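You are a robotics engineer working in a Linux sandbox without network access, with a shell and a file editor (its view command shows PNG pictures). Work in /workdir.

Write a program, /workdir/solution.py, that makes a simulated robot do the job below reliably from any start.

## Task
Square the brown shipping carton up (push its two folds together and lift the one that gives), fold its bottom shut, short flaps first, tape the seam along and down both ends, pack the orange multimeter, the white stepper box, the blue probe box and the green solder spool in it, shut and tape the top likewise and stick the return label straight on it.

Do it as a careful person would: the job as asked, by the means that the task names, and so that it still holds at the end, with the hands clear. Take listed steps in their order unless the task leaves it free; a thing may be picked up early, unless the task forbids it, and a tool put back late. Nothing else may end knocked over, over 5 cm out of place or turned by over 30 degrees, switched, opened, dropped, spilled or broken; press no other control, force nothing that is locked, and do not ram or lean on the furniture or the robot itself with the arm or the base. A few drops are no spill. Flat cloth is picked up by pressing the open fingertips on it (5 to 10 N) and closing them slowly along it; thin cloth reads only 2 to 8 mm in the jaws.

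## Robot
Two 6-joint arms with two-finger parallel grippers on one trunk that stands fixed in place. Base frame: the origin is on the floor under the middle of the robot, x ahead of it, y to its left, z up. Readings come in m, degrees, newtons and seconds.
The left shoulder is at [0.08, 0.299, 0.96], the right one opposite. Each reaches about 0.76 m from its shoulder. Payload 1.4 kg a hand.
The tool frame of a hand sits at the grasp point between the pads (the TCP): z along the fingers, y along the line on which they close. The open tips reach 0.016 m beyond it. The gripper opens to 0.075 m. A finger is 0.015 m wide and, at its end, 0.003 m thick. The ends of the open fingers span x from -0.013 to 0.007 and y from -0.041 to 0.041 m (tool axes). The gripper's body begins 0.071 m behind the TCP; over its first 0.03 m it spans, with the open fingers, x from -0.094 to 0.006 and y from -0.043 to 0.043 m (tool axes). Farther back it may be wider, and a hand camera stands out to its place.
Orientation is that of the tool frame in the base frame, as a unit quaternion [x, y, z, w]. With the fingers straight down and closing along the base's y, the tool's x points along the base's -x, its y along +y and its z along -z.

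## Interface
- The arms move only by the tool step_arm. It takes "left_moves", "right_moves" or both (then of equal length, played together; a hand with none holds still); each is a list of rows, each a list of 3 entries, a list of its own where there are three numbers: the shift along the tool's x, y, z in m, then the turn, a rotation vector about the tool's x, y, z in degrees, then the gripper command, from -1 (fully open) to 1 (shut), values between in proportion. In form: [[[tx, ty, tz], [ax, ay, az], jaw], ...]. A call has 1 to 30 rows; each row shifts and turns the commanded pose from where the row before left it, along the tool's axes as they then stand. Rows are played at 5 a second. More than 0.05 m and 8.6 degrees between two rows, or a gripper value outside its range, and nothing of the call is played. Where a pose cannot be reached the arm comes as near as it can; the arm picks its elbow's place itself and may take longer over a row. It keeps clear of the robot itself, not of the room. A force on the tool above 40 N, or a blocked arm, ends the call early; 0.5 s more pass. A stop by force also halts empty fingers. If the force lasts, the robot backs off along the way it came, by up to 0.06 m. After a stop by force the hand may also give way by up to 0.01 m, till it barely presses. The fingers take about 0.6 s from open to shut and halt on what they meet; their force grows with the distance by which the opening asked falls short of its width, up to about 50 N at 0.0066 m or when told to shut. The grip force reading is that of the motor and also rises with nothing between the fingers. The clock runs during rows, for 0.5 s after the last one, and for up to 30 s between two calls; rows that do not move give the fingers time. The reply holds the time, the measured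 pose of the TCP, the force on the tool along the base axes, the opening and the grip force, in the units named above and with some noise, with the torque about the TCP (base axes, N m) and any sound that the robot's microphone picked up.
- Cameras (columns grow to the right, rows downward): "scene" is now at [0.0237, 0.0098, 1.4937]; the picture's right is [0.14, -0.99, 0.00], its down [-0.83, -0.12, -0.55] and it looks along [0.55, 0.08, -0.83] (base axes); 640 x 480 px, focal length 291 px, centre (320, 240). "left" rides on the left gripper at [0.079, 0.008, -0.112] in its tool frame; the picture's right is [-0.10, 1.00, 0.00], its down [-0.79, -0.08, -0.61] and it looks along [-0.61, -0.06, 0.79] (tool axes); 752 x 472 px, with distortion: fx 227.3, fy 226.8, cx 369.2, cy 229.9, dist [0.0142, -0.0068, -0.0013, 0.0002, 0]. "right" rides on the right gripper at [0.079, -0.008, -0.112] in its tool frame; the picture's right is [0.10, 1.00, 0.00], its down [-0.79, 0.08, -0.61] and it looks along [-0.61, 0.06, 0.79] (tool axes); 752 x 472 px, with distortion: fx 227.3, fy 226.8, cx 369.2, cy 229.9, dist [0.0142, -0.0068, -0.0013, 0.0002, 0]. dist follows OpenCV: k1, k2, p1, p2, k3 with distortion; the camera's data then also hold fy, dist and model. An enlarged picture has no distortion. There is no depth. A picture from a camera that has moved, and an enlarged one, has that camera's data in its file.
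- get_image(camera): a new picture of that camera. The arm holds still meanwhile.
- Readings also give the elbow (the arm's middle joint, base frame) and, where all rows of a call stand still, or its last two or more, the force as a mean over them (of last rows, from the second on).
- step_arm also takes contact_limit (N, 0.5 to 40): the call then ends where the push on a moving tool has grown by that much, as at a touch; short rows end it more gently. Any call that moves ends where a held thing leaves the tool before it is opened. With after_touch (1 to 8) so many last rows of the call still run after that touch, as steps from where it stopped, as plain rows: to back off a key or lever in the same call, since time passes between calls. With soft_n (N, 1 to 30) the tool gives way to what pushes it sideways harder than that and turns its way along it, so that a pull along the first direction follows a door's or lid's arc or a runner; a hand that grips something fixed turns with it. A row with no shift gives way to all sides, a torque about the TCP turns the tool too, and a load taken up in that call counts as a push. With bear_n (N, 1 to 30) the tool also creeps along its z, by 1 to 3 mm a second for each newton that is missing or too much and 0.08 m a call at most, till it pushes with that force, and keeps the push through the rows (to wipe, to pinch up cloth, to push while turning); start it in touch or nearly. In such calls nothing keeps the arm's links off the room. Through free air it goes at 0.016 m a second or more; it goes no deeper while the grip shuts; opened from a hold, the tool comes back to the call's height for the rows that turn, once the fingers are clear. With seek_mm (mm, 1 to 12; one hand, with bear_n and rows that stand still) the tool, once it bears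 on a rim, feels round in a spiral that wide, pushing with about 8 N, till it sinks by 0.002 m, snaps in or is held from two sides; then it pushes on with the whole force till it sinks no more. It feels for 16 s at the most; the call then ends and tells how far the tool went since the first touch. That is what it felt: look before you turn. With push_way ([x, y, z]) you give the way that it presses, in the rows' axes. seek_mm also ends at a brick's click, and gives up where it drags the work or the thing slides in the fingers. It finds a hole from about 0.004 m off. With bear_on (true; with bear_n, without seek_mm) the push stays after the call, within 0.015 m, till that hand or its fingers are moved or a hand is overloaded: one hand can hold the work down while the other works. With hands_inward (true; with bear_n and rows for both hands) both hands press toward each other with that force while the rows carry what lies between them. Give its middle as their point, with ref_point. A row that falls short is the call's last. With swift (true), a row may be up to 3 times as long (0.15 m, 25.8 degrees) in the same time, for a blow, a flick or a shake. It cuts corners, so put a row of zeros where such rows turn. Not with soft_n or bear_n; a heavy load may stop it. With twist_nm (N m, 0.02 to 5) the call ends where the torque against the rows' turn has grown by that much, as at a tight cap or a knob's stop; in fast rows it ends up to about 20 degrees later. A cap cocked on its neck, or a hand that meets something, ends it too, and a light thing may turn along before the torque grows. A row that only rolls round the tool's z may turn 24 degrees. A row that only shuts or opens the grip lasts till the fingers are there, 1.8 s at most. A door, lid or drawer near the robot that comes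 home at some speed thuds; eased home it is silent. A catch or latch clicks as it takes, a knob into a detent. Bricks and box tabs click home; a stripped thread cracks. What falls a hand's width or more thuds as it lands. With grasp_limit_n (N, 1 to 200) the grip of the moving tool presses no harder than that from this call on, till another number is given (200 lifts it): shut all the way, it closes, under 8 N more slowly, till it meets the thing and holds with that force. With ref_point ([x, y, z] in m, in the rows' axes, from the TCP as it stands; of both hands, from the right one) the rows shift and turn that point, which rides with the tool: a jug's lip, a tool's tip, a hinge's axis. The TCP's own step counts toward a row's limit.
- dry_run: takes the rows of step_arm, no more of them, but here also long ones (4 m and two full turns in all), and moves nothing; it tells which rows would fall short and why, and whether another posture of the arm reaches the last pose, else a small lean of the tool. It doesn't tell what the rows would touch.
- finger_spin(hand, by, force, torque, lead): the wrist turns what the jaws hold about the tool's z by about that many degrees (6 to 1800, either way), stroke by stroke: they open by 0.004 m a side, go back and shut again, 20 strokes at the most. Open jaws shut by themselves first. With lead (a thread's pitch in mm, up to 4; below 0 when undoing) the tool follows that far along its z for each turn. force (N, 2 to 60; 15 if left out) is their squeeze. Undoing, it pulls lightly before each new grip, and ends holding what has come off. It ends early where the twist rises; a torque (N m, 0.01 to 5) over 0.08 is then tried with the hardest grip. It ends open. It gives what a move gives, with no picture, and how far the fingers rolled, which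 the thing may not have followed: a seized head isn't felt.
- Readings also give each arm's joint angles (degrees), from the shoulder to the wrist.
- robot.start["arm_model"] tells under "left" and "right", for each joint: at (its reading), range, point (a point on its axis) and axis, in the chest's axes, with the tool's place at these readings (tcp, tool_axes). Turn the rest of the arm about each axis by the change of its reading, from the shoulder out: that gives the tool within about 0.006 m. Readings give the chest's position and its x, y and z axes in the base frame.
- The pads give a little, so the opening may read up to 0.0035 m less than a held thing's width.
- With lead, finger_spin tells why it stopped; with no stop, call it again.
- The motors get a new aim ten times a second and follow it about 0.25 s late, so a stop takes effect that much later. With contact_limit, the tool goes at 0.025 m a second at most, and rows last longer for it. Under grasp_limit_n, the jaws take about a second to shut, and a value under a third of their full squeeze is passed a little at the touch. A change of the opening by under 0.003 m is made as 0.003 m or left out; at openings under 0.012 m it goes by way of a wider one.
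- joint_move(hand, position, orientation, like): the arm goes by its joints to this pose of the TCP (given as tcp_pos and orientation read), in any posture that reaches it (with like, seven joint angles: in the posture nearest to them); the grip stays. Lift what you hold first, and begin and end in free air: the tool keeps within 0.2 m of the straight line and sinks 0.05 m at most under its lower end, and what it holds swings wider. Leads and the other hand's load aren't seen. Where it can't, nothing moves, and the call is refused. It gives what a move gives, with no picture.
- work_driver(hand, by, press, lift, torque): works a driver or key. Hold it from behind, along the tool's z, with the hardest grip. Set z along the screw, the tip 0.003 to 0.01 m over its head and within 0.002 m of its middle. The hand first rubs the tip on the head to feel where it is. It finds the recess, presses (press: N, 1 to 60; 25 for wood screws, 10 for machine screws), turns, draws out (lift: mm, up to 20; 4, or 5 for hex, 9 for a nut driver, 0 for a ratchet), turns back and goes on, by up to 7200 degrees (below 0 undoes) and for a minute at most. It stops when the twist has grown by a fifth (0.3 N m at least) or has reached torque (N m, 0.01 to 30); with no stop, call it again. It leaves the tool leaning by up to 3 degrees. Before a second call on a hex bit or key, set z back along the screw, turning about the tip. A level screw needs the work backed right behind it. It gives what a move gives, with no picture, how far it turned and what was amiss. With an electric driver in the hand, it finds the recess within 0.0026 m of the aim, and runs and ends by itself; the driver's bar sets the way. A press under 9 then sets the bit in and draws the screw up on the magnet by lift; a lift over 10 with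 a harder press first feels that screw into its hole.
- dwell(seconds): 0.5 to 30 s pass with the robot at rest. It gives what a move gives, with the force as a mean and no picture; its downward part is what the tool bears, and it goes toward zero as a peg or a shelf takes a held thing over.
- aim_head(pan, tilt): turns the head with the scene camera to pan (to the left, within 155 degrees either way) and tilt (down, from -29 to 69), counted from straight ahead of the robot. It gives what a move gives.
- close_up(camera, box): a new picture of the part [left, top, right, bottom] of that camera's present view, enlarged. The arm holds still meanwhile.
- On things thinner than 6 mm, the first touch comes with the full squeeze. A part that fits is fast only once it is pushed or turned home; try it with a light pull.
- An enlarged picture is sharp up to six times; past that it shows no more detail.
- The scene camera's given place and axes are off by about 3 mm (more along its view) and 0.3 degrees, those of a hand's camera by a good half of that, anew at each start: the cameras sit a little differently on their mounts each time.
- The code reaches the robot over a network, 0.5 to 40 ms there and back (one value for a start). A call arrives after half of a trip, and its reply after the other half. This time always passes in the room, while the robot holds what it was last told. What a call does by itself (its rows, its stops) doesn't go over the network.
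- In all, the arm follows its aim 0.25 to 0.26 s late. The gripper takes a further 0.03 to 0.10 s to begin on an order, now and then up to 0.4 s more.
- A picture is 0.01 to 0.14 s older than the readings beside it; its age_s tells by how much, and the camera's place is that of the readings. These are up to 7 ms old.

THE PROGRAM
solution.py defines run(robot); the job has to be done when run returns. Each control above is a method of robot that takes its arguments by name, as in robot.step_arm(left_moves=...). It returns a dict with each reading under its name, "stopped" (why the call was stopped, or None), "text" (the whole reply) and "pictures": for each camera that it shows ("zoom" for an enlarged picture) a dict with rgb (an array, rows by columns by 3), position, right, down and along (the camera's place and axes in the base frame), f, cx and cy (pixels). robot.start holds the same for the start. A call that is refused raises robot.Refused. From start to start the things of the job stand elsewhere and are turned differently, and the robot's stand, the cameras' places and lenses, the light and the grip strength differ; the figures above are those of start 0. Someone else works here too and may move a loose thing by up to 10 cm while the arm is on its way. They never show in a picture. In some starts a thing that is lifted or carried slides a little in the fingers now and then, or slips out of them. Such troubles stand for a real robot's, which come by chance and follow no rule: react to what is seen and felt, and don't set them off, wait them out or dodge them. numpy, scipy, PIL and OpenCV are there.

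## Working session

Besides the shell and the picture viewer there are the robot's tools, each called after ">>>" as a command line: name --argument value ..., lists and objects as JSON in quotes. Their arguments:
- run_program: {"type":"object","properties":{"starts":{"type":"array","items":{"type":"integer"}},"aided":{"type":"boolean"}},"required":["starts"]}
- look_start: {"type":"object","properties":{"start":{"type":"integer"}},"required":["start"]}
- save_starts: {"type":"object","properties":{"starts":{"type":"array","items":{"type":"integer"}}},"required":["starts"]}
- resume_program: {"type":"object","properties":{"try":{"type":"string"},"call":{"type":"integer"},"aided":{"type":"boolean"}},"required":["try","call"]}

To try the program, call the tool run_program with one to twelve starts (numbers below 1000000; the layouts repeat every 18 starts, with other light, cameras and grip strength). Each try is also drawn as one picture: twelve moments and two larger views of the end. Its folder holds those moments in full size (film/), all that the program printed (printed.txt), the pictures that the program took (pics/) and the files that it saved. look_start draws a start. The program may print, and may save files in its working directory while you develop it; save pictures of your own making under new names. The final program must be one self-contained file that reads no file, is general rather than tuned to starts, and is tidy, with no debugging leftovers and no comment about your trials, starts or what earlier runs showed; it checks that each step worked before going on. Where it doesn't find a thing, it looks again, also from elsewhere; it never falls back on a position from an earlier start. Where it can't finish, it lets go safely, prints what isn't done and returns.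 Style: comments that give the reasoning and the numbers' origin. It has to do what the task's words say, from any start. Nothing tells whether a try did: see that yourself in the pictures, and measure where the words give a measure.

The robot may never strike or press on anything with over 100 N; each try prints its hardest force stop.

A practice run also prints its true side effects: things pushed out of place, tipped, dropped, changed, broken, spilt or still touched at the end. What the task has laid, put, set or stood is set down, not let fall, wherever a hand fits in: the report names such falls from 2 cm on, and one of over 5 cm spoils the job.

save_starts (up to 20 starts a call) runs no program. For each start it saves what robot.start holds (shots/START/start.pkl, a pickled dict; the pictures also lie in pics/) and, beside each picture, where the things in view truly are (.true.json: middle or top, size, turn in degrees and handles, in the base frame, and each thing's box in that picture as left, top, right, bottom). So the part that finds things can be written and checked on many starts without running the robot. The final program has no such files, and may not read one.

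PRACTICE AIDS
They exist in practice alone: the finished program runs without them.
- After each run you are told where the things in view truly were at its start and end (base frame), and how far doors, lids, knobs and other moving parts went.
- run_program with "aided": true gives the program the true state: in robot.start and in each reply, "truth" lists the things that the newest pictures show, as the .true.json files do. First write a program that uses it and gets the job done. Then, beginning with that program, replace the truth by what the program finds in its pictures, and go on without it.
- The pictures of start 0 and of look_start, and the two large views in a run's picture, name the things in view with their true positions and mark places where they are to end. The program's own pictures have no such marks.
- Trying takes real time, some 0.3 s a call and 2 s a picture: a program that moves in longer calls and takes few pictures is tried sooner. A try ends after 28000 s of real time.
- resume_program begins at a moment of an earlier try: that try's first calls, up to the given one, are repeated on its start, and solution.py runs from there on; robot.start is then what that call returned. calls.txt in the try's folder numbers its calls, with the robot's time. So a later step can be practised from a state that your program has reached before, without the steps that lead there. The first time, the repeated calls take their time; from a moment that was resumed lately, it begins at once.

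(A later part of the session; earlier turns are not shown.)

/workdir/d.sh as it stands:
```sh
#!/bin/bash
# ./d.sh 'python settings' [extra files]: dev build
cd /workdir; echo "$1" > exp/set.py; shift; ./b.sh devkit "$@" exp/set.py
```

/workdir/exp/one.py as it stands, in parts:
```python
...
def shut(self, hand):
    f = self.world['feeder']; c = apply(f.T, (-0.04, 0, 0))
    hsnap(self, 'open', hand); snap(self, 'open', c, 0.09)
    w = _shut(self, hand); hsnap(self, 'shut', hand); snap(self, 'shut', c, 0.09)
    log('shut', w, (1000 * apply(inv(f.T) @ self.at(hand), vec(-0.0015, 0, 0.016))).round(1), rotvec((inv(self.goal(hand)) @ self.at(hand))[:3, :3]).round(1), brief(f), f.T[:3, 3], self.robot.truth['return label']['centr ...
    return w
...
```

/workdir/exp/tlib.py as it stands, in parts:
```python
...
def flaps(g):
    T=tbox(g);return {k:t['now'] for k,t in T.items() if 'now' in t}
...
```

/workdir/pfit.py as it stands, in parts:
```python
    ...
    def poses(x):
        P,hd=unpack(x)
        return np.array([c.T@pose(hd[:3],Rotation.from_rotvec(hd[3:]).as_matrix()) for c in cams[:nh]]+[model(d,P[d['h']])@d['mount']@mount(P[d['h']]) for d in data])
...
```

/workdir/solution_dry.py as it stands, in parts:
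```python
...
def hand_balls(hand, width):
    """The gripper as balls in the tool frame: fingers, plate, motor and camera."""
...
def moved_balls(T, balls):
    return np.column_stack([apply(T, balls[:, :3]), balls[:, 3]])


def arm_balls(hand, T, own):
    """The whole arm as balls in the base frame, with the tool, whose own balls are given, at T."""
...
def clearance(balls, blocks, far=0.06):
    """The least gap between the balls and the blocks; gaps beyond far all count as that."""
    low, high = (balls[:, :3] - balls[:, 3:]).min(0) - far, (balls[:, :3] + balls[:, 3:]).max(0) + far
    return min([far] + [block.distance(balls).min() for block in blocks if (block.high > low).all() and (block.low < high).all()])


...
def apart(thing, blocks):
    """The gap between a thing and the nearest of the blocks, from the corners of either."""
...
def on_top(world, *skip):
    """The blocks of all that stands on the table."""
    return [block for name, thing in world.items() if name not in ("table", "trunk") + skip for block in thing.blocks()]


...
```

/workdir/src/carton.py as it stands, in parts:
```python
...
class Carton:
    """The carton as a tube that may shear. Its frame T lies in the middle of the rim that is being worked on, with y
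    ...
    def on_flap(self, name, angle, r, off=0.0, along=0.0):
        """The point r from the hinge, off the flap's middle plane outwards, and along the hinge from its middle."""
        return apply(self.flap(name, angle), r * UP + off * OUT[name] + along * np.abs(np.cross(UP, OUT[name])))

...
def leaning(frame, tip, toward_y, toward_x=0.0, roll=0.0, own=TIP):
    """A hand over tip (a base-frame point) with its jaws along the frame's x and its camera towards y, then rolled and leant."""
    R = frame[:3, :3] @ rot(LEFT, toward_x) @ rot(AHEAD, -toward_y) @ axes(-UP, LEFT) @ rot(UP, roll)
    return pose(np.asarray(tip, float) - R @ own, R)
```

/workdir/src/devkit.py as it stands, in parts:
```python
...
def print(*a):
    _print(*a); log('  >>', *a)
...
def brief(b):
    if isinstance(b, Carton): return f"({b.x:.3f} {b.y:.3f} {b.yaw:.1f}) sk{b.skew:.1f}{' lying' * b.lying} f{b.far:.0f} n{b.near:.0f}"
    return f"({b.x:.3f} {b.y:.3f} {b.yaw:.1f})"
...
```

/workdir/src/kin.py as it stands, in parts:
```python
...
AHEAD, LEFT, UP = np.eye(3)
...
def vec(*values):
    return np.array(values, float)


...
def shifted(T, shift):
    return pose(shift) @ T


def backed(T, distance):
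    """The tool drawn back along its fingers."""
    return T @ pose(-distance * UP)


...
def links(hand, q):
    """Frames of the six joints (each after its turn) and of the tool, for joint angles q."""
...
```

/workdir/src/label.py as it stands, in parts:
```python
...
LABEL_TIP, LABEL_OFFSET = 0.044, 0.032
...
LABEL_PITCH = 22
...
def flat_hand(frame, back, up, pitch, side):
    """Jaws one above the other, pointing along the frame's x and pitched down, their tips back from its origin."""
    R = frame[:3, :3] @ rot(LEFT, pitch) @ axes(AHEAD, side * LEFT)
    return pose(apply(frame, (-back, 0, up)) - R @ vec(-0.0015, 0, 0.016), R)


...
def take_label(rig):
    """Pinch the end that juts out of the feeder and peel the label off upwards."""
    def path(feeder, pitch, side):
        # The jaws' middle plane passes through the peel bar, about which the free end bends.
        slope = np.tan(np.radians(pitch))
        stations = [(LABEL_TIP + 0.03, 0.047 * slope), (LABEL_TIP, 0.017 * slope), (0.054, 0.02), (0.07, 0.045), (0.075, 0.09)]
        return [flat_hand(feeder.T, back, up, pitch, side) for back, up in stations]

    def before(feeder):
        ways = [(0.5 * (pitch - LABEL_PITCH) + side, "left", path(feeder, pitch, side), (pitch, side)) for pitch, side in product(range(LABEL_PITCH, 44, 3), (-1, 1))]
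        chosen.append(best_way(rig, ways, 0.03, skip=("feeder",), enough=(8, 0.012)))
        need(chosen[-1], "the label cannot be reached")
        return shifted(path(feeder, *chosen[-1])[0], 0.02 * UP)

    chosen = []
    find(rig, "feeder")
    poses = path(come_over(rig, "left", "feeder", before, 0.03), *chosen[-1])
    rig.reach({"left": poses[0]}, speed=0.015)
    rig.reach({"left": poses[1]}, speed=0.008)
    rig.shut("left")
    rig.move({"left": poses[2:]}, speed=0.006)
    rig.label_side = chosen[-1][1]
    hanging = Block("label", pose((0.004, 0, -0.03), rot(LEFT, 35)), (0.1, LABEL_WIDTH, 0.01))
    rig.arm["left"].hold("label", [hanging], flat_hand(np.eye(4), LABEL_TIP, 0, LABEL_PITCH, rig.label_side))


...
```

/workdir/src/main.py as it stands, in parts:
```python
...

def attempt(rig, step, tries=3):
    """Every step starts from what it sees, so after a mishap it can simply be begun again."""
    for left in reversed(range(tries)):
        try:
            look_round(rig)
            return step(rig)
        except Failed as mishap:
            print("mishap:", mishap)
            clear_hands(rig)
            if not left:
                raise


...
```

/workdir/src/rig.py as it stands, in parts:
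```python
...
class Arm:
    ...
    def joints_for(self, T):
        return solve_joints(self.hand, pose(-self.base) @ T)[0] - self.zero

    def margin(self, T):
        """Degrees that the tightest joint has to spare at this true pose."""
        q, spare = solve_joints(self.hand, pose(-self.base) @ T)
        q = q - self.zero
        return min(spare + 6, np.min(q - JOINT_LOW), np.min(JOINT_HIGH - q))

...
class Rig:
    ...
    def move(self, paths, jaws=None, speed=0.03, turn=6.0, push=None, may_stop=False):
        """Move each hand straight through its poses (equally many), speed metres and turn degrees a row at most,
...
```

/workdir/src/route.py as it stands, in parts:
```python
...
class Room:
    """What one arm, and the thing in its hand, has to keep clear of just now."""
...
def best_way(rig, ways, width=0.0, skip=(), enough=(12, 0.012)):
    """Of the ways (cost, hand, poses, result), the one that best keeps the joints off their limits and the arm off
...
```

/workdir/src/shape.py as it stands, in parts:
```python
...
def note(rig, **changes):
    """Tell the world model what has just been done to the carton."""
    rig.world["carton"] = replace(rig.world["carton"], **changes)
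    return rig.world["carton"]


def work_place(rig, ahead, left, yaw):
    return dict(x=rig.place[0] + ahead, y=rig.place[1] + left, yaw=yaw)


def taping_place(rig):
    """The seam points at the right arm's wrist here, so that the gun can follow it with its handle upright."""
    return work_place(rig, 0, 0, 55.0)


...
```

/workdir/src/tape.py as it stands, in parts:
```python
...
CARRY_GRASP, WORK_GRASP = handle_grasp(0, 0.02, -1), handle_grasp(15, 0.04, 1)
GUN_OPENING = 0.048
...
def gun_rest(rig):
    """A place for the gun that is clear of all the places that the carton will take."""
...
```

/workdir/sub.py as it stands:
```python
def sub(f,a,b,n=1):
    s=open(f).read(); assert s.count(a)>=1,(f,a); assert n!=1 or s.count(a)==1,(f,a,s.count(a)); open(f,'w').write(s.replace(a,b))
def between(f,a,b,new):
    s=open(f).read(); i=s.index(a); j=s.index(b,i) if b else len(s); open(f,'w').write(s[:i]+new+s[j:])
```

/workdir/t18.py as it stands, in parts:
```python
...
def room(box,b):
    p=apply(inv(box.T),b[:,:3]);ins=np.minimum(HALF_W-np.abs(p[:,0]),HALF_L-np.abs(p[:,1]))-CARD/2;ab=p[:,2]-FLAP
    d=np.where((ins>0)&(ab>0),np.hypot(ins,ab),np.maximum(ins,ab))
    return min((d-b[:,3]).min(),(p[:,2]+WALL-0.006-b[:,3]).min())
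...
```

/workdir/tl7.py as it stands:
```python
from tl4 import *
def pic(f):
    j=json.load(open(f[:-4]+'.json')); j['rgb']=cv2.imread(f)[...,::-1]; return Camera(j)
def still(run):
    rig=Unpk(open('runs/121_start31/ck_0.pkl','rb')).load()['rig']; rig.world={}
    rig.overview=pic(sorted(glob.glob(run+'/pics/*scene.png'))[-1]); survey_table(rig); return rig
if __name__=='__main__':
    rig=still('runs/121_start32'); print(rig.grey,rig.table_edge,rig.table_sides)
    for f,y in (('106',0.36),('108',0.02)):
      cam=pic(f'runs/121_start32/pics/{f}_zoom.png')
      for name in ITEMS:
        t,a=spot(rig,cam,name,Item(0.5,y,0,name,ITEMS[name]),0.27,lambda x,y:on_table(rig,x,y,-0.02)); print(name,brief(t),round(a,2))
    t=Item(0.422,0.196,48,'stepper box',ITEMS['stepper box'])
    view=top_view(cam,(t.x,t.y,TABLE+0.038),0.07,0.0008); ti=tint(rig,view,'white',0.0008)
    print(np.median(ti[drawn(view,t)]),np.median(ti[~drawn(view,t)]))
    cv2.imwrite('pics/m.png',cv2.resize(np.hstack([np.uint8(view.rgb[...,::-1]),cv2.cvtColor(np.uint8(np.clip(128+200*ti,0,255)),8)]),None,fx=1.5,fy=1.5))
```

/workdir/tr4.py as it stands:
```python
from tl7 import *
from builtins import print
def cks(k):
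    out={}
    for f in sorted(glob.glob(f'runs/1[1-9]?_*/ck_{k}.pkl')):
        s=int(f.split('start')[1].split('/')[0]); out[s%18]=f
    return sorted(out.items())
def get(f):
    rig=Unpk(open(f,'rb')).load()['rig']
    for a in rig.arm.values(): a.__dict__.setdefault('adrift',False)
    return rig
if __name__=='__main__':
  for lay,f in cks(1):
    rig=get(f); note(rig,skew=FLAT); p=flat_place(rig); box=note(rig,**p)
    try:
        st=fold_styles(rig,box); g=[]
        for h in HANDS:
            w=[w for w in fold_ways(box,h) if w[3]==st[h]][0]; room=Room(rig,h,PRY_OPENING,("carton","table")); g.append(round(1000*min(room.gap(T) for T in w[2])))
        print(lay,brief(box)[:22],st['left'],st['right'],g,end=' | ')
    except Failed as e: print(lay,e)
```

```bash
cd /workdir && python3 - <<'E'
from sub import *
f='src/label.py'
between(f,"        # The jaws' middle plane passes through the peel bar","        return [flat_hand(feeder.T","""        # The open jaws come in with the free end midway between them. They shut 7 mm higher, where their middle plane
        # passes through the peel bar, about which that end bends.
        stations = [(LABEL_TIP + 0.03, 0.0), (LABEL_TIP, 0.0), (LABEL_TIP, 0.007), (0.054, 0.02), (0.07, 0.045), (0.075, 0.09)]
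""")
sub(f,'best_way(rig, ways, 0.03, skip=("feeder",)','best_way(rig, ways, 0.04, skip=("feeder",)')
sub(f,'''before, 0.03), *chosen[-1])
    rig.reach({"left": poses[0]}, speed=0.015)
    rig.reach({"left": poses[1]}, speed=0.008)
    rig.shut("left")
    rig.move({"left": poses[2:]}, speed=0.006)
''','''before, 0.04), *chosen[-1])
    rig.reach({"left": poses[0]}, speed=0.015)
    rig.reach({"left": poses[1:3]}, speed=0.008)
    rig.shut("left")
    rig.move({"left": poses[3:]}, speed=0.006)
''')
E
cat > ts2.py <<'E'
from tr4 import *
def path(feeder, pitch, side):
    stations = [(LABEL_TIP + 0.03, 0.0), (LABEL_TIP, 0.0), (LABEL_TIP, 0.007), (0.054, 0.02), (0.07, 0.045), (0.075, 0.09)]
    return [flat_hand(feeder.T, back, up, pitch, side) for back, up in stations]
for lay,f in cks(16):
    rig=get(f); fe=rig.world['feeder']
    ways = [(0.5 * (pitch - LABEL_PITCH) + side, "left", path(fe, pitch, side), (pitch, side)) for pitch, side in product(range(LABEL_PITCH, 44, 3), (-1, 1))]
    w=best_way(rig, ways, 0.04, skip=("feeder",), enough=(8, 0.012)); P=path(fe,*w); room=Room(rig,'left',0.04,('feeder',))
    print(lay,w,round(min(rig.arm['left'].margin(T) for T in P)),round(1000*min(room.gap(T) for T in P)),end=' | ')
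print()
for lay,f in cks(5):
    rig=get(f); box=note(rig,**taping_place(rig))
    inner_tip = vec(0, -0.039, 0.016)
    def left_finger(box, angle, off=0.004):
        reach = np.interp(angle, (30, 60, 90), (0.064, 0.066, 0.062))
        return leaning(box.T, box.on_flap("far", angle, reach, off, 0.03), 45, np.interp(angle, (0, 90), (10, 25)), 0, inner_tip)
    R=leaning(box.T, box.on_flap("near", 0, 0.035), -4, 0, 180)
    def gap(L,read):
        B=[]
        for h,T,w in (('left',L,0.075),('right',R,0.0)):
            if read: T=links(h,rig.arm[h].joints_for(T))[-1]
            B.append(arm_balls(h,T,hand_balls(h,w)))
        return round(1000*(cdist(B[0][:,:3],B[1][:,:3])-B[0][:,3:]-B[1][:,3]).min())
    print(lay,[gap(left_finger(box,a),0) for a in (30,45,60,75,90)],[gap(left_finger(box,a),1) for a in (30,45,60,75,90)],end=' | ')
E
./d.sh 'FROM, UNTIL, TRIES, VERBOSE = ("134_start50","16"), 17, 1, False; watch_held()'; python3 ts2.py
```

```text
0 (22, -1) 11 20 | 1 (28, -1) 8 17 | 2 (22, -1) 17 20 | 7 (22, -1) 7 20 | 9 (22, -1) 36 20 | 10 (22, -1) 14 20 | 11 (22, -1) 12 20 | 12 (22, -1) 19 20 | 13 (22, -1) 30 20 | 14 (22, -1) 17 16 | 15 (22, -1) 35 20 | 16 (22, -1) 10 20 | 17 (22, -1) 18 20 | 
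0 [48, 45, 48, 60, 77] [42, 37, 39, 50, 66] | 1 [49, 45, 48, 61, 77] [57, 54, 57, 69, 80] | 2 [48, 45, 48, 60, 77] [51, 48, 50, 63, 75] | 3 [49, 46, 49, 61, 77] [55, 52, 55, 67, 80] | 4 [48, 45, 48, 61, 77] [41, 37, 39, 51, 68] | 7 [48, 45, 48, 60, 77] [51, 49, 54, 66, 74] | 9 [48, 45, 48, 61, 77] [65, 61, 64, 76, 89] | 10 [49, 46, 49, 61, 77] [61, 57, 60, 71, 83] | 11 [48, 45, 48, 60, 77] [56, 53, 55, 68, 82] | 12 [48, 45, 48, 61, 77] [37, 35, 40, 55, 61] | 13 [49, 46, 49, 61, 77] [44, 41, 45, 59, 70] | 14 [49, 46, 49, 61, 77] [20, 16, 19, 32, 48] | 15 [49, 45, 48, 61, 77] [55, 51, 53, 64, 80] | 16 [48, 45, 48, 60, 77] [51, 48, 50, 61, 78] | 17 [49, 45, 48, 61, 77] [59, 56, 59, 72, 82] | 
```

```bash
cd /workdir && cat > ts2.py <<'E'
from tr4 import *
rigs=[(lay,get(f)) for lay,f in cks(5)]
inner_tip = vec(0, -0.039, 0.016)
for al,ll,ar,lr in ((0.03,45,0,-4),(0.045,45,0,-4),(0.03,52,0,-4),(0.04,50,0,-4),(0.03,45,-0.015,-4),(0.03,45,0,-10),(0.03,45,0,-15),(0.035,48,0,-10)):
  G=[];ML=[];MR=[]
  for lay,rig in rigs:
    b0=Carton(**work_place(rig, -0.015, -0.01, 10.0)); box=note(rig,**taping_place(rig))
    def left_finger(box, angle, off=0.004):
        reach = np.interp(angle, (30, 60, 90), (0.064, 0.066, 0.062))
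        return leaning(box.T, box.on_flap("far", angle, reach, off, al), ll, np.interp(angle, (0, 90), (10, 25)), 0, inner_tip)
    Rf=lambda box: leaning(box.T, box.on_flap("near", 0, 0.035,0,ar), lr, 0, 180)
    R=Rf(box)
    def gap(L,read):
        B=[]
        for h,T,w in (('left',L,0.075),('right',R,0.0)):
            if read: T=links(h,rig.arm[h].joints_for(T))[-1]
            B.append(arm_balls(h,T,hand_balls(h,w)))
        return round(1000*(cdist(B[0][:,:3],B[1][:,:3])-B[0][:,3:]-B[1][:,3]).min())
    G.append(min(gap(left_finger(box,a),1) for a in (30,45,60)))
    ML.append(min(rig.arm['left'].margin(T) for T in (shifted(left_finger(box,30,0.03),0.04*UP),left_finger(box,30),left_finger(box,90))))
    MR.append([rig.arm['right'].margin(T) for T in (R,shifted(R,0.07*UP),Rf(b0),shifted(Rf(b0),0.06*UP))])
  print(al,ll,ar,lr,'gap',sorted(G)[:3],'L',np.sort(ML)[:3].round(),'R',np.min(MR,0).round(),np.median(MR,0).round())
E
python3 ts2.py
```

```text
0.03 45 0 -4 gap [16, 35, 37] L [51. 52. 52.] R [  3. -13.   8.  -9.] [ 9. -6. 14. -1.]
0.045 45 0 -4 gap [21, 37, 39] L [52. 53. 53.] R [  3. -13.   8.  -9.] [ 9. -6. 14. -1.]
0.03 52 0 -4 gap [21, 37, 39] L [52. 53. 53.] R [  3. -13.   8.  -9.] [ 9. -6. 14. -1.]
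0.04 50 0 -4 gap [24, 38, 40] L [52. 53. 53.] R [  3. -13.   8.  -9.] [ 9. -6. 14. -1.]
0.03 45 -0.015 -4 gap [23, 38, 41] L [51. 52. 52.] R [  2. -15.   9.  -7.] [ 7. -7. 14. -0.]
0.03 45 0 -10 gap [26, 39, 42] L [51. 52. 52.] R [  1. -20.  13.  -3.] [  6. -11.  18.   3.]
0.03 45 0 -15 gap [37, 45, 48] L [51. 52. 52.] R [ -3. -32.  17.   2.] [  2. -16.  21.   6.]
0.035 48 0 -10 gap [33, 43, 45] L [55. 57. 57.] R [  1. -20.  13.  -3.] [  6. -11.  18.   3.]
```

```bash
cd /workdir && python3 - <<'E'
from sub import *
f='src/flaps.py'
sub(f,'box.on_flap("near", 0, 0.035), -4, 0, 180)','box.on_flap("near", 0, 0.035), -7, 0, 180)')
sub(f,'reach, off, 0.03), 45, np','reach, off, 0.04), 50, np')
sub('src/main.py','def attempt(rig, step, tries=3):','def attempt(rig, step, tries=4):')
E
cat src/tape.py; sed -n '/^def go_down_on/,$p' src/find.py
```

```text
from flaps import *

# The gun's weight in N (from the arm's sag under it) and the point where it acts.
GUN_WEIGHT, GUN_BALANCE = 4.0, vec(0.11, 0.01, 0)


def handle_grasp(tilt, along, camera_side):
    return pose((along, 0, -0.005), axes(rot(LEFT, -tilt) @ -UP, camera_side * AHEAD))


# Taping needs the camera on the roll's side of the hand. The wrist cannot turn that far where the gun is found, so
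# the gun is first laid down across with the other grasp; that also clears the carton's place.
CARRY_GRASP, WORK_GRASP = handle_grasp(0, 0.02, -1), handle_grasp(15, 0.04, 1)
GUN_OPENING = 0.048
# The left hand presses the carton down with this many newtons while it is taped.
STEADYING = 11.0


def hold_gun(rig, grasp):
    """Let the arm's model know the gun in its jaws; grasp is the tool's pose in the gun's frame."""
    arm = rig.arm["right"]
    arm.hold("gun", gun_blocks(np.eye(4)), grasp)
    arm.weight, arm.weight_at, arm.push_at = GUN_WEIGHT, apply(inv(grasp), GUN_BALANCE), apply(inv(grasp), ROLLER)


@dataclass
class HeldGun:
    """The gun as it may have slid in the jaws from its grasp: along the handle, and tipping about the pads."""
    tool: np.ndarray
    grasp: np.ndarray
    along: float = 0.0
    tipped: float = 0.0
    colour = "blue"

    @property
    def slid_grasp(self):
        return pose(self.along * AHEAD) @ self.grasp @ pose(R=rot(LEFT, self.tipped))

    def marks(self):
        return gun_marks(self.tool @ inv(self.slid_grasp))[-1:]


def see_held_gun(rig):
    """Measure how the gun sits in the jaws from the blue hub of its roll, which fills the hand camera's view."""
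    cam, gun = rig.look("right"), HeldGun(rig.at("right"), WORK_GRASP)
    seen = closed(tint(rig, cam, "blue", None) > 0.4, 3) > 0
    for blurs in ((24, 12), (8, 4), (4, 2)):
        # Only the roll round the hub is sure not to be blue.
        known = grown(drawn(cam, gun), 20) & cam.rgb.any(-1)
        gun = fit(cam, seen, known, gun, dict(along=0.001, tipped=0.5), blurs)
    roller = np.linalg.norm(apply(inv(gun.slid_grasp), ROLLER) - apply(inv(WORK_GRASP), ROLLER))
    need(agreement(drawn(cam, gun), seen, known, 6) > GOOD_MATCH and roller < 0.025, "the tape gun has slid in the jaws")
    hold_gun(rig, gun.slid_grasp)


def take_gun(rig, grasp):
    find(rig, "gun")
    gun, _ = go_down_on(rig, "right", "gun", lambda gun: grasp, lambda gun, grasp: gun.T @ grasp, GUN_OPENING)
    need(abs(rig.shut("right") - HANDLE_WIDTH) < 0.004, "the right hand has missed the tape gun")
    hold_gun(rig, grasp)
    rig.gun_home = rig.gun_home or gun
    del rig.world["gun"]
    rig.move({"right": shifted(gun.T @ grasp, 0.04 * UP)}, speed=0.008)


def put_gun(rig, gun):
    travel(rig, "right", shifted(gun.T @ rig.arm["right"].grasp, 0.04 * UP), speed=0.025)
    need(abs(rig.width("right") - HANDLE_WIDTH) < 0.004, "the tape gun has slipped out")
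    T = gun.T @ rig.arm["right"].grasp
    rig.reach({"right": [shifted(T, 0.02 * UP), shifted(T, 0.002 * UP)]}, speed=0.008)
    rig.arm["right"].weight = 0.0
    rig.move({"right": [T] * 3})
    rig.open("right", GUN_OPENING)
    rig.world["gun"] = gun
    rig.move({"right": shifted(rig.goal("right"), 0.07 * UP)})
    park(rig, "right")


def gun_place(rig, guns, grasps, others):
    """The best of these (cost, gun) that has room among the others and that the hand can take by all the grasps."""
    ways = []
    for cost, gun in guns:
        poses = [shifted(gun.T @ grasp, up * UP) for grasp in grasps for up in (0, 0.06)]
        if on_table(rig, *apply(gun.T, ROLL)[:2], 0.9 * ROLL_RADIUS) and min(rig.arm["right"].margin(T) for T in poses) > 1:
            gap = apart(gun, others)
            if gap > 0.006:
                ways.append((cost + 600 * max(0, 0.025 - gap), "right", poses, gun))
    return best_way(rig, ways, GUN_OPENING, skip=("gun", "carton", "table"), enough=(7, 0.012))


def gun_rest(rig):
    """A place for the gun that is clear of all the places that the carton will take."""
    box = replace(rig.world["carton"], lying=False)
    cartons = [replace(box, **work_place(rig, 0, 0, yaw)) for yaw in (-38, 0, 20, 38, 55)] + [replace(box, **tumble_place(rig))]
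    guns = [(0.0, Gun(x, y, yaw)) for x, y, yaw in product(np.arange(0.26, 0.51, 0.02), np.arange(-0.54, -0.17, 0.02), (-100, -85, -70, -55, 40, 52, 64, 76, 88))]
    gun = gun_place(rig, guns, (CARRY_GRASP, WORK_GRASP), on_top(rig.world, "gun", "carton") + [block for box in cartons for block in box.blocks()])
    need(gun, "there is no free place for the tape gun")
    return gun


def lay_gun_ready(rig):
    rest = gun_rest(rig)
    take_gun(rig, CARRY_GRASP)
    put_gun(rig, rest)


def put_gun_back(rig):
    """Back to where it was found, or up to 0.03 m from there if the carton now stands too near."""
    home = rig.gun_home
    guns = [(400 * np.hypot(dx, dy) + 0.3 * abs(turn), Gun(home.x + dx, home.y + dy, home.yaw + turn))
            for dx, dy, turn in product((0, -0.015, 0.015), (0, -0.012, -0.025), (0, -5, 5))]
    gun = gun_place(rig, guns, (CARRY_GRASP,), on_top(rig.world, "gun"))
    need(gun, "the tape gun's place is taken")
    take_gun(rig, CARRY_GRASP)
    put_gun(rig, gun)
    gun = find(rig, "gun")
    need(np.linalg.norm(apply(gun.T, ROLL) - apply(home.T, ROLL)) < 0.045, "the tape gun is not back in its place")


def hold_flaps_astride(rig):
    """One left fingertip on each long flap, at the end that is taped last."""
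    def fingers(box, z):
        # Up to a lean of about 30 degrees the pads' edges bear; beyond it the slick sides of the fingers do.
        return leaning(box.T, apply(box.T, (0, 0.06, z + CARD / 2)), np.interp(z, (0.005, 0.1), (28, 44)))

    box = hover(rig, lambda box: {"left": (fingers(box, 0.1), MAX_OPENING)})
    need(in_taping_place(rig, 0.03), "the carton has been moved")
    rig.reach({"left": fingers(box, 0.065)})
    for z, force, width in ((0.04, 2, 0.075), (0.02, 6, 0.065), (0.005, 9, 0.055), (0.002, STEADYING, 0.05)):
        rig.move({"left": [fingers(box, z)] * 2}, {"left": jaw_for(width)}, speed=0.008, push={"left": -force * UP})
    need(abs(rig.miss("left")[2]) < 0.012, "the long flaps have not gone down")
    return note(rig, far=90.0, near=90.0, left=90.0, right=90.0)


def hold_beside_seam(rig, box):
    """Once the tape holds the flaps, the left hand makes way for the gun and only steadies the carton."""
    R = box.T[:3, :3] @ axes(rot(UP, 37) @ rot(LEFT, 57) @ -UP, -UP) @ rot(UP, -70)

    def fingers(z):
        return pose(apply(box.T, (0.058, 0.03, z + CARD / 2)) - R @ TIP, R)

    lift_off(rig, "left", box.way(0, 0.03, 0.04))
    rig.move({"left": fingers(0.04)}, {"left": SHUT})
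    rig.reach({"left": fingers(0.012)})
    rig.move({"left": [fingers(0.002)] * 3}, speed=0.005, push={"left": -STEADYING * UP})


def draw_strip(rig, force):
    """One strip: up the far end wall, along the seam and down the near end wall. The roller bears on the walls with
    this force, and on the top with 2 N more, since friction in the big joints takes that much more of it. Tells
    whether the tape was heard to run on all three stretches without breaking."""
    def gun_at(y, z, tilt):
        # The roller's middle is at (y, z) in the carton's frame; the handle stands upright, tilted back by tilt.
        R = box.T[:3, :3] @ rot(UP, box.skew / 2) @ rot(AHEAD, tilt) @ np.column_stack([-UP, -LEFT, -AHEAD])
        return pose(apply(box.T, (0, y, z + CARD / 2)) - R @ ROLLER, R) @ rig.arm["right"].grasp

    def roll(points, along=0.0, down=0.0, speed=0.005):
        # The left hand takes over half of the push, and the carton's friction on the table the rest.
        rig.move({"right": [gun_at(*point) for point in points], "left": [rig.goal("left")] * len(points)}, speed=speed, turn=3,
                 push={"right": box.way(0, along, -down), "left": box.way(0, -0.55 * along, -STEADYING)})

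    box = hold_flaps_astride(rig)
    # The legs from the top and from the bottom meet at the wall's middle.
    end, top, leg = HALF_L + ROLLER_RADIUS, ROLLER_RADIUS - 0.002, -0.043
    travel(rig, "right", gun_at(-end - 0.02, 0.05, 5), speed=0.025)
    see_held_gun(rig)
    rig.reach({"right": [gun_at(-end - 0.02, leg + 0.01, 5), gun_at(-end - 0.008, leg, 5)]}, speed=0.01)
    rig.sounds()
    roll([(-end, leg, 5)] * 6, along=force - 2, speed=0.004)
    roll([(-end, -0.006, 5)] * 2, along=force - 2)
    # The roller tells where the wall is now, should the carton have given way.
    gave = rig.miss("right") @ box.way(y=1) - 0.002
    box = note(rig, x=box.x + box.way(y=gave)[0], y=box.y + box.way(y=gave)[1])
    roll([(-end, -0.006, 5)] * 3)
    heard = [rig.sounds()]
    roll([(-end, top + 0.005, 5), (0.02 - end, top + 0.004, 5)])
    roll([(0.02 - end, top, 5)] * 3, down=force + 2)
    need(rig.miss("right")[2] > -0.011, "the roller has missed the top")
    roll([(-0.04, top, 5)] * 2, down=force + 2)
    hold_beside_seam(rig, box)
    roll([(0.1, top, -25)] * 2, down=force + 2, speed=0.008)
    roll([(0.112, top, -30)] * 2, down=force + 2)
    roll([(0.112, top + 0.003, -30)] * 2)
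    heard.append(rig.sounds())
    # Tilted by less than 40 degrees the blade would touch the wall; by over 55 the hand would meet the trunk.
    roll([(end + 0.005, top + 0.002, -40), (end + 0.005, -0.01, -49)])
    roll([(end, -0.012, -49)] * 5, along=-force)
    roll([(end, leg - 0.003, -49)] * 2, along=-force)
    roll([(end + 0.002, leg, -49)] * 3)
    heard.append(rig.sounds())
    # Backing off and lifting the gun draws the tape across its blade.
    roll([(end + 0.008, leg - 0.004, -49), (end + 0.035, leg, -30), (end + 0.05, -0.02, -10)])
    roll([(end + 0.05, 0.06, 5), (end + 0.05, 0.08, 5)], speed=0.01)
    lift_off(rig, "left", 0.05 * UP)
    park(rig, "left")
    return all("rip" in sounds for sounds in heard) and "snap" not in heard[1]


def tape_seam(rig):
    """The tape takes from about 4 N on. A faulty strip is covered with another, pressed harder."""
    for force in (7.0, 8.0, 9.0):
        bring_back(rig, 0.025)
        if rig.arm["right"].margin(find(rig, "gun").T @ WORK_GRASP) < 0:
            lay_gun_ready(rig)
        take_gun(rig, WORK_GRASP)
        rig.move({"right": shifted(rig.goal("right"), 0.14 * UP)}, speed=0.02)
        whole = draw_strip(rig, force)
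        put_gun(rig, gun_rest(rig))
        box = see_carton(rig, "far", "near")
        if whole and min(box.far, box.near) > 75:
            note(rig, far=90.0, near=90.0)
            return
        print("the strip of tape is not whole")
    raise Failed("the tape does not hold")
def go_down_on(rig, hand, name, choose, grasp, width):
    """Bring the open hand down to grasp(thing, how), where how is choose(thing). Gives the thing and how."""
    def above(thing):
        chosen.append(choose(thing))
        return backed(grasp(thing, chosen[-1]), 0.06)

    chosen = []
    for _ in range(3):
        thing = come_over(rig, hand, name, above, width)
        T = grasp(thing, chosen[-1])
        # The thing may be moved even now, and the fingers may then land on it.
        rig.move({hand: [backed(T, 0.03)] + [backed(T, 0.004)] * 3}, speed=0.012)
        if rig.miss(hand)[2] < 0.008:
            rig.reach({hand: T})
            # From so near, the gun shows only its handle, which tells little about a shift along it.
            if not see_again(rig, name, rig.look(hand)) or same_place(thing, rig.world[name], 0.025 if name == "gun" else 0.012):
                return thing, chosen[-1]
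        rig.move({hand: backed(T, 0.06)})
    raise Failed("the %s does not stay in its place" % name)


def carton_picture(rig, box, half):
    """A picture round the carton, its card pixels, and those pixels that can tell anything about it."""
    cam = look_at(rig, box.T[:3, 3] - box.way(z=WALL / 2), half)
    alike = [(block, 1) for name in ("gun", "multimeter") if name in rig.world for block in rig.world[name].blocks()]
    known = in_view(rig, cam) & ~grown(painted(cam, alike), 6) & (carried_over(rig.drawings, rig.overview, cam) < 0.3)
    return cam, tint(rig, cam, "card", None) > 0, known


def fit_carton(picture, guess, loose=(), widely=False):
    cam, seen, known = picture
    if widely:
        view = top_view(cam, guess.T[:3, 3], 0.36, 0.0025)
        guess = search(view, carried_over(seen, cam, view), carried_over(known, cam, view) > 0.99, guess, guess.yaw + np.arange(-30, 31, 10), near(guess))
    box = fit(cam, seen, known, guess, dict(x=0.002, y=0.002, yaw=1.0) | dict.fromkeys(loose, 2.0), (16, 8, 4, 2))
    agrees = agreement(drawn(cam, box), seen, known, 5)
    # A wall that has risen by a little looks like a flat one with a shadow beside it.
    if "skew" in loose and box.skew < FLAT + 14:
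        box = fit_carton(picture, replace(box, skew=FLAT))[1]
    return agrees, box


def see_carton(rig, *loose, otherwise=None):
    """Measure the carton's place and the named other fields; it may be lying as otherwise says instead."""
    guesses = [rig.world["carton"]] + [otherwise] * bool(otherwise)
    for widely, enough in ((False, 0.8), (True, 0.7), (True, 0.55)):
        picture = carton_picture(rig, guesses[0], 0.3 if widely else 0.19)
        agrees, box = max((fit_carton(picture, guess, loose, wide) for guess in guesses for wide in {False, widely}), key=lambda pair: pair[0])
        if agrees > enough:
            rig.world["carton"] = fit_carton(carton_picture(rig, box, 0.19), box, loose)[1] if widely else box
            return rig.world["carton"]
        if widely:
            park(rig, *[hand for hand in HANDS if rig.is_free(hand)])
    raise Failed("the carton is not to be seen as it should be")


def carton_moved(rig):
    """With hands hovering over it, only a clearly better fit elsewhere counts."""
    box = rig.world["carton"]
    picture = cam, seen, known = carton_picture(rig, box, 0.26)
    agrees = agreement(drawn(cam, box), seen, known, 5)
    if agrees > 0.65:
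        return False
    better, moved = fit_carton(picture, box, widely=True)
    if better < max(0.65, agrees + 0.2) or same_place(box, moved, 0.008):
        return False
    rig.world["carton"] = moved
    return True
```

```bash
cd /workdir && cat > ts3.py <<'E'
from tr4 import *
for lay,f in cks(6):
    rig=get(f); g=rig.world['gun']; arm=rig.arm['right']; T=g.T@WORK_GRASP; room=Room(rig,'right',GUN_OPENING,('gun','table'))
    print(lay,brief(g),[round(arm.margin(backed(T,b))) for b in (0,0.03,0.06)], arm.joints_for(T).round(),arm.joints_for(backed(T,0.06)).round(), round(1000*room.gap(T)))
E
python3 ts3.py | sed 's/  */ /g; s/\. / /g'; grep -h "NOTE 358\|resync 359" runs/134_start53/log.txt; sed -n 350,362p runs/134_start53/calls.txt | tr '\n' ';'
```

```text
0 (0.264 -0.202 -56.0) [27, 29, 31] [ 36 18 148 14 104 -86.] [ 40 4 144 32 103 -82.] 20
1 (0.271 -0.523 40.1) [32, 34, 35] [-58 30 125 22 75 86.] [-61 21 121 36 75 83.] 11
2 (0.261 -0.397 39.0) [16, 19, 21] [-37 16 153 5 74 102.] [-42 -0 149 26 74 97.] 20
3 (0.303 -0.259 -55.8) [11, 13, 15] [ 18 19 146 10 103 -107.] [ 22 5 143 28 103 -103.] 20
4 (0.342 -0.181 -55.6) [25, 27, 28] [ 32 29 127 21 106 -93.] [ 35 19 124 35 106 -90.] -6
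7 (0.258 -0.476 51.9) [38, 40, 43] [-52 24 137 21 76 72.] [-56 14 132 37 76 69.] 16
9 (0.266 -0.193 -59.0) [30, 31, 34] [ 40 20 145 16 104 -77.] [ 44 7 141 34 103 -73.] 20
10 (0.318 -0.420 39.1) [7, 9, 10] [-36 25 136 12 73 111.] [-39 13 134 28 73 108.] 14
11 (0.265 -0.478 52.9) [42, 43, 45] [-51 27 131 24 73 76.] [-54 18 126 39 74 73.] 11
12 (0.262 -0.256 -55.8) [21, 22, 25] [ 29 15 154 7 106 -96.] [ 34 -1 150 28 106 -91.] 20
13 (0.300 -0.179 -55.0) [31, 33, 34] [ 37 25 136 17 105 -87.] [ 41 14 132 33 105 -84.] 19
14 (0.306 -0.259 -56.2) [11, 13, 15] [ 22 22 143 13 105 -107.] [ 25 9 140 29 105 -103.] 20
15 (0.324 -0.183 -71.0) [42, 43, 45] [ 32 30 126 27 104 -76.] [ 35 21 122 41 104 -73.] 4
16 (0.263 -0.258 -56.0) [18, 21, 23] [ 23 14 154 8 105 -100.] [ 28 -2 150 29 105 -95.] 20
17 (0.258 -0.379 38.8) [9, 12, 14] [-35 13 156 3 75 109.] [-39 -4 153 26 75 104.] 12
  NOTE 358 take_gun:1806/go_down_on:1216 right hand out of reach, approached as far as the arm can: r
   resync 359 go_down_on:1216 r [  5.  17.   4. -22.   1.   5.] -> [ 0.  1.  0. -3.  1.  1.]
350 734.6 s close_up;351 735.1 s close_up;352 735.6 s close_up;353 746.8 s step_arm;354 748.1 s step_arm;355 749.2 s step_arm;356 750.4 s step_arm;357 750.4 s get_image;358 751.6 s step_arm;359 752.5 s joint_move;360 753.7 s step_arm;361 754.8 s step_arm;362 756.0 s step_arm;
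```

```bash
cd /workdir && cat src/things.py | sed -n '1,64p;94,121p'; cat src/pack.py
```

```text
from carton import *

# Sizes in m, measured on the things: the first is the one that the jaws span.
ITEMS = {"multimeter": (0.056, 0.11, 0.031), "stepper box": (0.052, 0.052, 0.038), "probe box": (0.04, 0.07, 0.024), "spool": (0.052, 0.052, 0.028)}
LABEL_LENGTH, LABEL_WIDTH, FEEDER_HEIGHT = 0.114, 0.076, 0.075
# The tape gun's frame is in the middle of its handle: x towards the roller, z along the roller's axis.
HANDLE_WIDTH, ROLLER, ROLLER_RADIUS = 0.022, vec(0.229, -0.033, 0), 0.012
ROLL, ROLL_RADIUS = vec(0.123, 0.027, 0), 0.054


def patch(T, height, length, width, rounding=0.0):
    return Block("patch", T @ pose(height * UP), (length, width, 0), rounding)


class Fixed:
    def __init__(self, *blocks):
        self.parts = list(blocks)

    def blocks(self):
        return self.parts


@dataclass
class Loose:
    """A thing that lies on the table. Its marks, painted in their order, show where it has its colour (1) or not (0)."""
    x: float
    y: float
    yaw: float
    height = 0.0

    @property
    def T(self):
        return pose((self.x, self.y, TABLE + self.height), rot(UP, self.yaw))


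@dataclass
class Item(Loose):
    name: str = ""
    size: tuple = ()

    def blocks(self):
        return [Block(self.name, self.T @ pose(self.size[2] / 2 * UP), self.size, self.size[0] / 2 * (self.name == "spool"))]

    @property
    def colour(self):
        return {"multimeter": "orange", "stepper box": "white", "probe box": "blue", "spool": "green"}[self.name]

    @property
    def turns(self):
        """It looks the same when turned by this much."""
        return {"multimeter": 180, "stepper box": 90, "probe box": 180, "spool": 0}[self.name]

    def marks(self):
        T, (length, width, height) = self.T, self.size
        if self.name == "multimeter":
            return [(Block("case", T @ pose(0.0135 * UP), (length, width, 0.023), 0.005), 1), (patch(T, 0.027, 0.047, 0.101), 0)]
        if self.name == "probe box":
            return [(self.blocks()[0], 1), (patch(T, height, 0.034, 0.042), 0)]
        if self.name == "spool":
            return [(patch(T, 0.002, length, width, length / 2), 1), (Block("wire", T @ pose(height / 2 * UP), (0.045, 0.045, 0.024), 0.0225), 0),
                    (patch(T, height, length, width, length / 2), 1), (patch(T, height, 0.034, 0.034, 0.017), 0)]
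        return [(patch(T, height, length, width), 1)]



    def blocks(self):
        return gun_blocks(self.T)


class Leaflet(Loose):
    """A board that leans back by 28 degrees; its frame is in the middle of its foot."""
    colour, turns = "foot", 360

    def blocks(self):
        return [Block("leaflet", self.T @ pose(R=rot(LEFT, 28)) @ pose((0.002, 0, 0.15)), (0.004, 0.42, 0.3)), Block("prop", self.T @ pose((0.1, 0, 0.01)), (0.19, 0.42, 0.02))]

    def marks(self):
        return [(patch(self.T, 0, 0.012, 0.42), 1)]


def apart(thing, blocks):
    """The gap between a thing and the nearest of the blocks, from the corners of either."""
    def corners(blocks):
        return np.pad(np.vstack([block.corners for block in blocks]), ((0, 0), (0, 1)))

    own = thing.blocks()
    return min(clearance(corners(own), blocks), clearance(corners(blocks), own))


def on_top(world, *skip):
    """The blocks of all that stands on the table."""
    return [block for name, thing in world.items() if name not in ("table", "trunk") + skip for block in thing.blocks()]
from tape import *

# Each item's place on the carton's floor (x, y), the sideways lean that keeps the hand off the flaps there, and the
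# height from which it is let go so that the jaws have room to open.
SPOTS = {"multimeter": (0.034, 0.038, 20, 0.011), "stepper box": (-0.02, 0.04, -2, 0.01), "probe box": (0.036, -0.062, 18, 0.013), "spool": (-0.018, -0.042, 0, 0.012)}
# The hand fits into the carton only if it holds the item leaning away from its camera by about this much.
PACKING_LEANS = (-14, -12, -17)
GRASP_DEPTH = 0.014
# The probe box is taken this far from its middle so that it can reach the carton's end.
OFF_MIDDLE = {"probe box": 0.018}


def item_grasp(item, how):
    turn, lean, side, off_middle = how
    frame = item.T @ pose(R=rot(UP, turn))
    return leaning(frame, apply(frame, (0, -off_middle, item.size[2] - GRASP_DEPTH)), lean, side)


def packing_grasps(item):
    turns = range(0, 360, item.turns or 20)
    return list(product(turns, PACKING_LEANS, (0,), (OFF_MIDDLE.get(item.name, 0),)))


def opening_for(item):
    return min(MAX_OPENING, item.size[0] + 0.02)


def lifting(T):
    return [shifted(backed(T, back), 0.008 * UP) for back in (0, 0.02, 0.04, 0.065)]


def take_item(rig, hand, name):
    """Pick the item up, with a grasp fit for packing if there is one, and tell the grasp."""
    def best_of(item, grasps):
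        ways = [(0.1 * abs(how[1] - grasps[0][1]) + 0.5 * abs(how[2]) + 100 * abs(how[3]), hand, [item_grasp(item, how), *lifting(item_grasp(item, how))], how)
                for how in grasps]
        return best_way(rig, ways, opening_for(item), skip=(name, "table"))

    def choose(item):
        spare = 0.25 * item.size[1] * bool(item.turns)
        others = product(range(0, 360, item.turns or 20), (0, 10, 20, 30, 40, -20, -30), (0, -8, 8, -15, 15), {0, spare, -spare})
        how = best_of(item, packing_grasps(item)) or best_of(item, list(others))
        need(how, "the %s cannot be reached" % name)
        return how

    item, how = go_down_on(rig, hand, name, choose, item_grasp, opening_for(rig.world[name]))
    T = item_grasp(item, how)
    need(abs(rig.shut(hand) - item.size[0]) < 0.005, "the %s hand has missed the %s" % (hand, name))
    rig.arm[hand].hold(name, item.blocks(), T)
    rig.carried = item, how
    del rig.world[name]
    rig.move({hand: lifting(T)}, speed=0.015)
    return item, how


def still_held(rig, hand, item):
    need(abs(rig.width(hand) - item.size[0]) < 0.005, "the %s has slipped out" % item.name)


def lay_ready(rig, hand, item, how):
    """Set the item down where it can be taken again with a grasp that is fit for packing."""
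    ways, others = [], on_top(rig.world)
    for x, y, yaw in product(np.arange(0.3, 0.51, 0.025), np.arange(0.17, 0.46, 0.035), range(0, 360, 30)):
        moved = replace(item, x=x, y=SIDE[hand] * y, yaw=yaw)
        poses = [shifted(item_grasp(moved, grasp), up * UP) for grasp in (how, how[:1] + packing_grasps(item)[0][1:]) for up in (0, 0.06)]
        if on_table(rig, moved.x, moved.y, 0.04) and min(rig.arm[hand].margin(T) for T in poses) > 3 and apart(moved, others) > 0.02:
            ways.append((20 * np.hypot(moved.x - item.x, moved.y - item.y), hand, poses, moved))
    moved = best_way(rig, ways, opening_for(item), skip=("table",))
    need(moved, "there is no place to take the %s anew" % item.name)
    T = item_grasp(moved, how)
    travel(rig, hand, shifted(T, 0.05 * UP), speed=0.03)
    still_held(rig, hand, item)
    rig.reach({hand: shifted(T, 0.002 * UP)}, speed=0.015)
    rig.open(hand, item.size[0] + 0.012)
    rig.world[item.name] = moved
    rig.move({hand: backed(T, 0.06)})


def way_in(box, item, lean):
    """From high over the carton to the item's place. The hand is longer than the carton is wide and its plate is
    as wide, so it comes in lengthwise, leaning towards the robot at first to stay within the arm's reach."""
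    x, y, side, drop = SPOTS[item.name]
    end = np.sign(y)
    y -= end * OFF_MIDDLE.get(item.name, 0)
    z, over = 2 * CARD + item.size[2] - GRASP_DEPTH + drop, end * min(abs(y), 0.045)
    stations = ((0.02, over, 0.235, 32), (0.02, over, 0.18, 24), (0.015, over, 0.135, max(side, 14)), (0.7 * x, y, 0.085, side + 3), (x, y, z + 0.025, side), (x, y, z, side))
    return [leaning(box.T @ pose(R=rot(UP, 90 - 90 * end)), apply(box.T, (x, y, z - WALL)), lean, -end * side) for x, y, z, side in stations]


def set_down(rig, hand, item, above, place, aside):
    """Lower the item and let it go. If it lands on a neighbour, it is tried a little further aside."""
    for shift in (0.0, 0.005, 0.01):
        rig.reach({hand: shifted(above, shift * aside)}, speed=0.01, turn=4)
        rig.move({hand: [shifted(place, shift * aside)] * 3}, speed=0.006)
        if rig.miss(hand)[2] < 0.009:
            break
    still_held(rig, hand, item)
    for extra in (0.01, 0.02):
        rig.open(hand, min(MAX_OPENING, item.size[0] + extra))
        rig.move({hand: shifted(above, shift * aside)}, speed=0.008)
        # A tilted item may stick between the open jaws.
        if rig.shut(hand) < 0.005:
            return
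        rig.move({hand: shifted(place, shift * aside + 0.008 * UP)}, speed=0.006)
    raise Failed("the %s sticks in the hand" % item.name)


def turn_open_carton(rig, place):
    box = see_carton(rig)
    if abs(box.yaw - place["yaw"]) > 6 or np.hypot(box.x - place["x"], box.y - place["y"]) > 0.015:
        pinch(rig, "left", lambda box: leaning(box.T, box.on_flap("near", 0, 0.048), 20), (0, 0, 0.06))
        slide(rig, "left", place)
        let_go(rig, "left", 0.06 * UP)
        park(rig, "left")
        see_carton(rig)


def shows_inside(rig, name):
    """Whether a good part of the item's colour shows in the open carton, as a hand's camera sees it from above."""
    item, box = Item(0, 0, 0, name, ITEMS[name]), see_carton(rig)
    hand = "left" if box.yaw < 0 else "right"
    travel(rig, hand, leaning(box.T @ pose(R=rot(UP, 90 - 90 * SIDE[hand])), apply(box.T, (0.02, 0, 0.13)), 0, -SIDE[hand] * 28), OPEN)
    cam = rig.look(hand)
    park(rig, hand)
    view = top_view(cam, (box.x, box.y, TABLE + 0.035), 0.14, 0.001)
    tinted = tint(rig, view, item.colour, 0.001)[painted(view, [(patch(box.T, 0.035 - WALL, 2 * HALF_W, 2 * HALF_L), 1)])]
    # The least of them, the spool's rim, has some 1000 square millimetres.
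    return np.sum(tinted > max(0, np.median(tinted)) + 0.35) > 400


def pack(rig, name):
    try:
        hand = "left" if find(rig, name).y > 0 else "right"
    except Failed:
        need(shows_inside(rig, name), "the %s is nowhere to be seen" % name)
        print("the %s has fallen into the carton" % name)
        return
    # The carton's length has to lie across the arm for the wrist to turn either way in it.
    turn_open_carton(rig, work_place(rig, -0.005, 0.015, -37.0 * SIDE[hand]))
    item, how = take_item(rig, hand, name)
    if how not in packing_grasps(item):
        lay_ready(rig, hand, item, how)
        item, how = take_item(rig, hand, name)
        need(how in packing_grasps(item), "the %s cannot be held as the carton needs it" % name)
    box = hover(rig, lambda box: {hand: (way_in(box, item, how[1])[0], 0.0)})
    path = way_in(box, item, how[1])
    still_held(rig, hand, item)
    rig.reach({hand: path[1]}, speed=0.015)
    rig.move({hand: path[2:4]}, speed=0.012, turn=4)
    set_down(rig, hand, item, *path[4:], box.way(x=np.sign(SPOTS[name][0])))
    rig.move({hand: path[-3::-1]}, speed=0.015, turn=5)
    park(rig, hand)
```

```bash
cd /workdir && python3 - <<'E'
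from sub import *
f='src/tape.py'
sub(f,'''            gap = apart(gun, others)
            if gap > 0.006:
                ways.append((cost + 600 * max(0, 0.025 - gap), "right", poses, gun))
''','''            gap, for_hand = apart(gun, others), min(clearance(moved_balls(T, hand_balls("right", GUN_OPENING)), others) for T in poses)
            if gap > 0.006:
                ways.append((cost + 600 * max(0, 0.025 - gap) + 600 * max(0, 0.015 - for_hand), "right", poses, gun))
''')
E
./d.sh 'FROM, UNTIL, TRIES, VERBOSE = ("134_start50","16"), 17, 1, False; watch_held()'
cat > ts3.py <<'E'
from tr4 import *
import time
for lay,f in cks(3):
    rig=get(f); t=time.time(); g=gun_rest(rig); t=time.time()-t; arm=rig.arm['right']; b0=rig.world['carton']
    r0=Room(rig,'right',GUN_OPENING,('gun','table'))
    note(rig,**taping_place(rig),far=45,near=45,left=90,right=90,skew=0); room=Room(rig,'right',GUN_OPENING,('gun','table'))
    print(lay,brief(g),[round(arm.margin(g.T@G)) for G in (CARRY_GRASP,WORK_GRASP)],round(1000*r0.gap(g.T@CARRY_GRASP)),round(1000*room.gap(g.T@WORK_GRASP)),round(1000*apart(g,on_top(rig.world,'gun'))),round(t),end=' | ')
E
python3 ts3.py
```

```text
0 (0.260 -0.200 -55.0) [32, 26] 20 17 27 7 | 1 (0.260 -0.520 52.0) [32, 46] 20 15 53 8 | 2 (0.260 -0.400 40.0) [36, 18] 20 20 38 7 | 3 (0.300 -0.260 -55.0) [43, 10] 20 20 33 6 | 4 (0.340 -0.180 -55.0) [50, 25] 20 -5 9 5 | 7 (0.260 -0.460 40.0) [39, 31] 20 20 50 8 | 9 (0.260 -0.200 -55.0) [31, 26] 20 17 37 6 | 10 (0.320 -0.180 -55.0) [47, 31] 20 19 36 5 | 11 (0.260 -0.460 40.0) [43, 27] 20 20 60 8 | 12 (0.260 -0.260 -55.0) [30, 19] 20 17 35 7 | 13 (0.300 -0.180 -55.0) [44, 31] 20 20 11 4 | 14 (0.300 -0.260 -55.0) [43, 10] 20 20 60 6 | 15 (0.320 -0.180 -70.0) [36, 42] 20 4 16 5 | 16 (0.260 -0.260 -55.0) [33,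 17] 20 17 29 7 | 17 (0.260 -0.380 52.0) [31, 22] 20 15 52 6 | 
```

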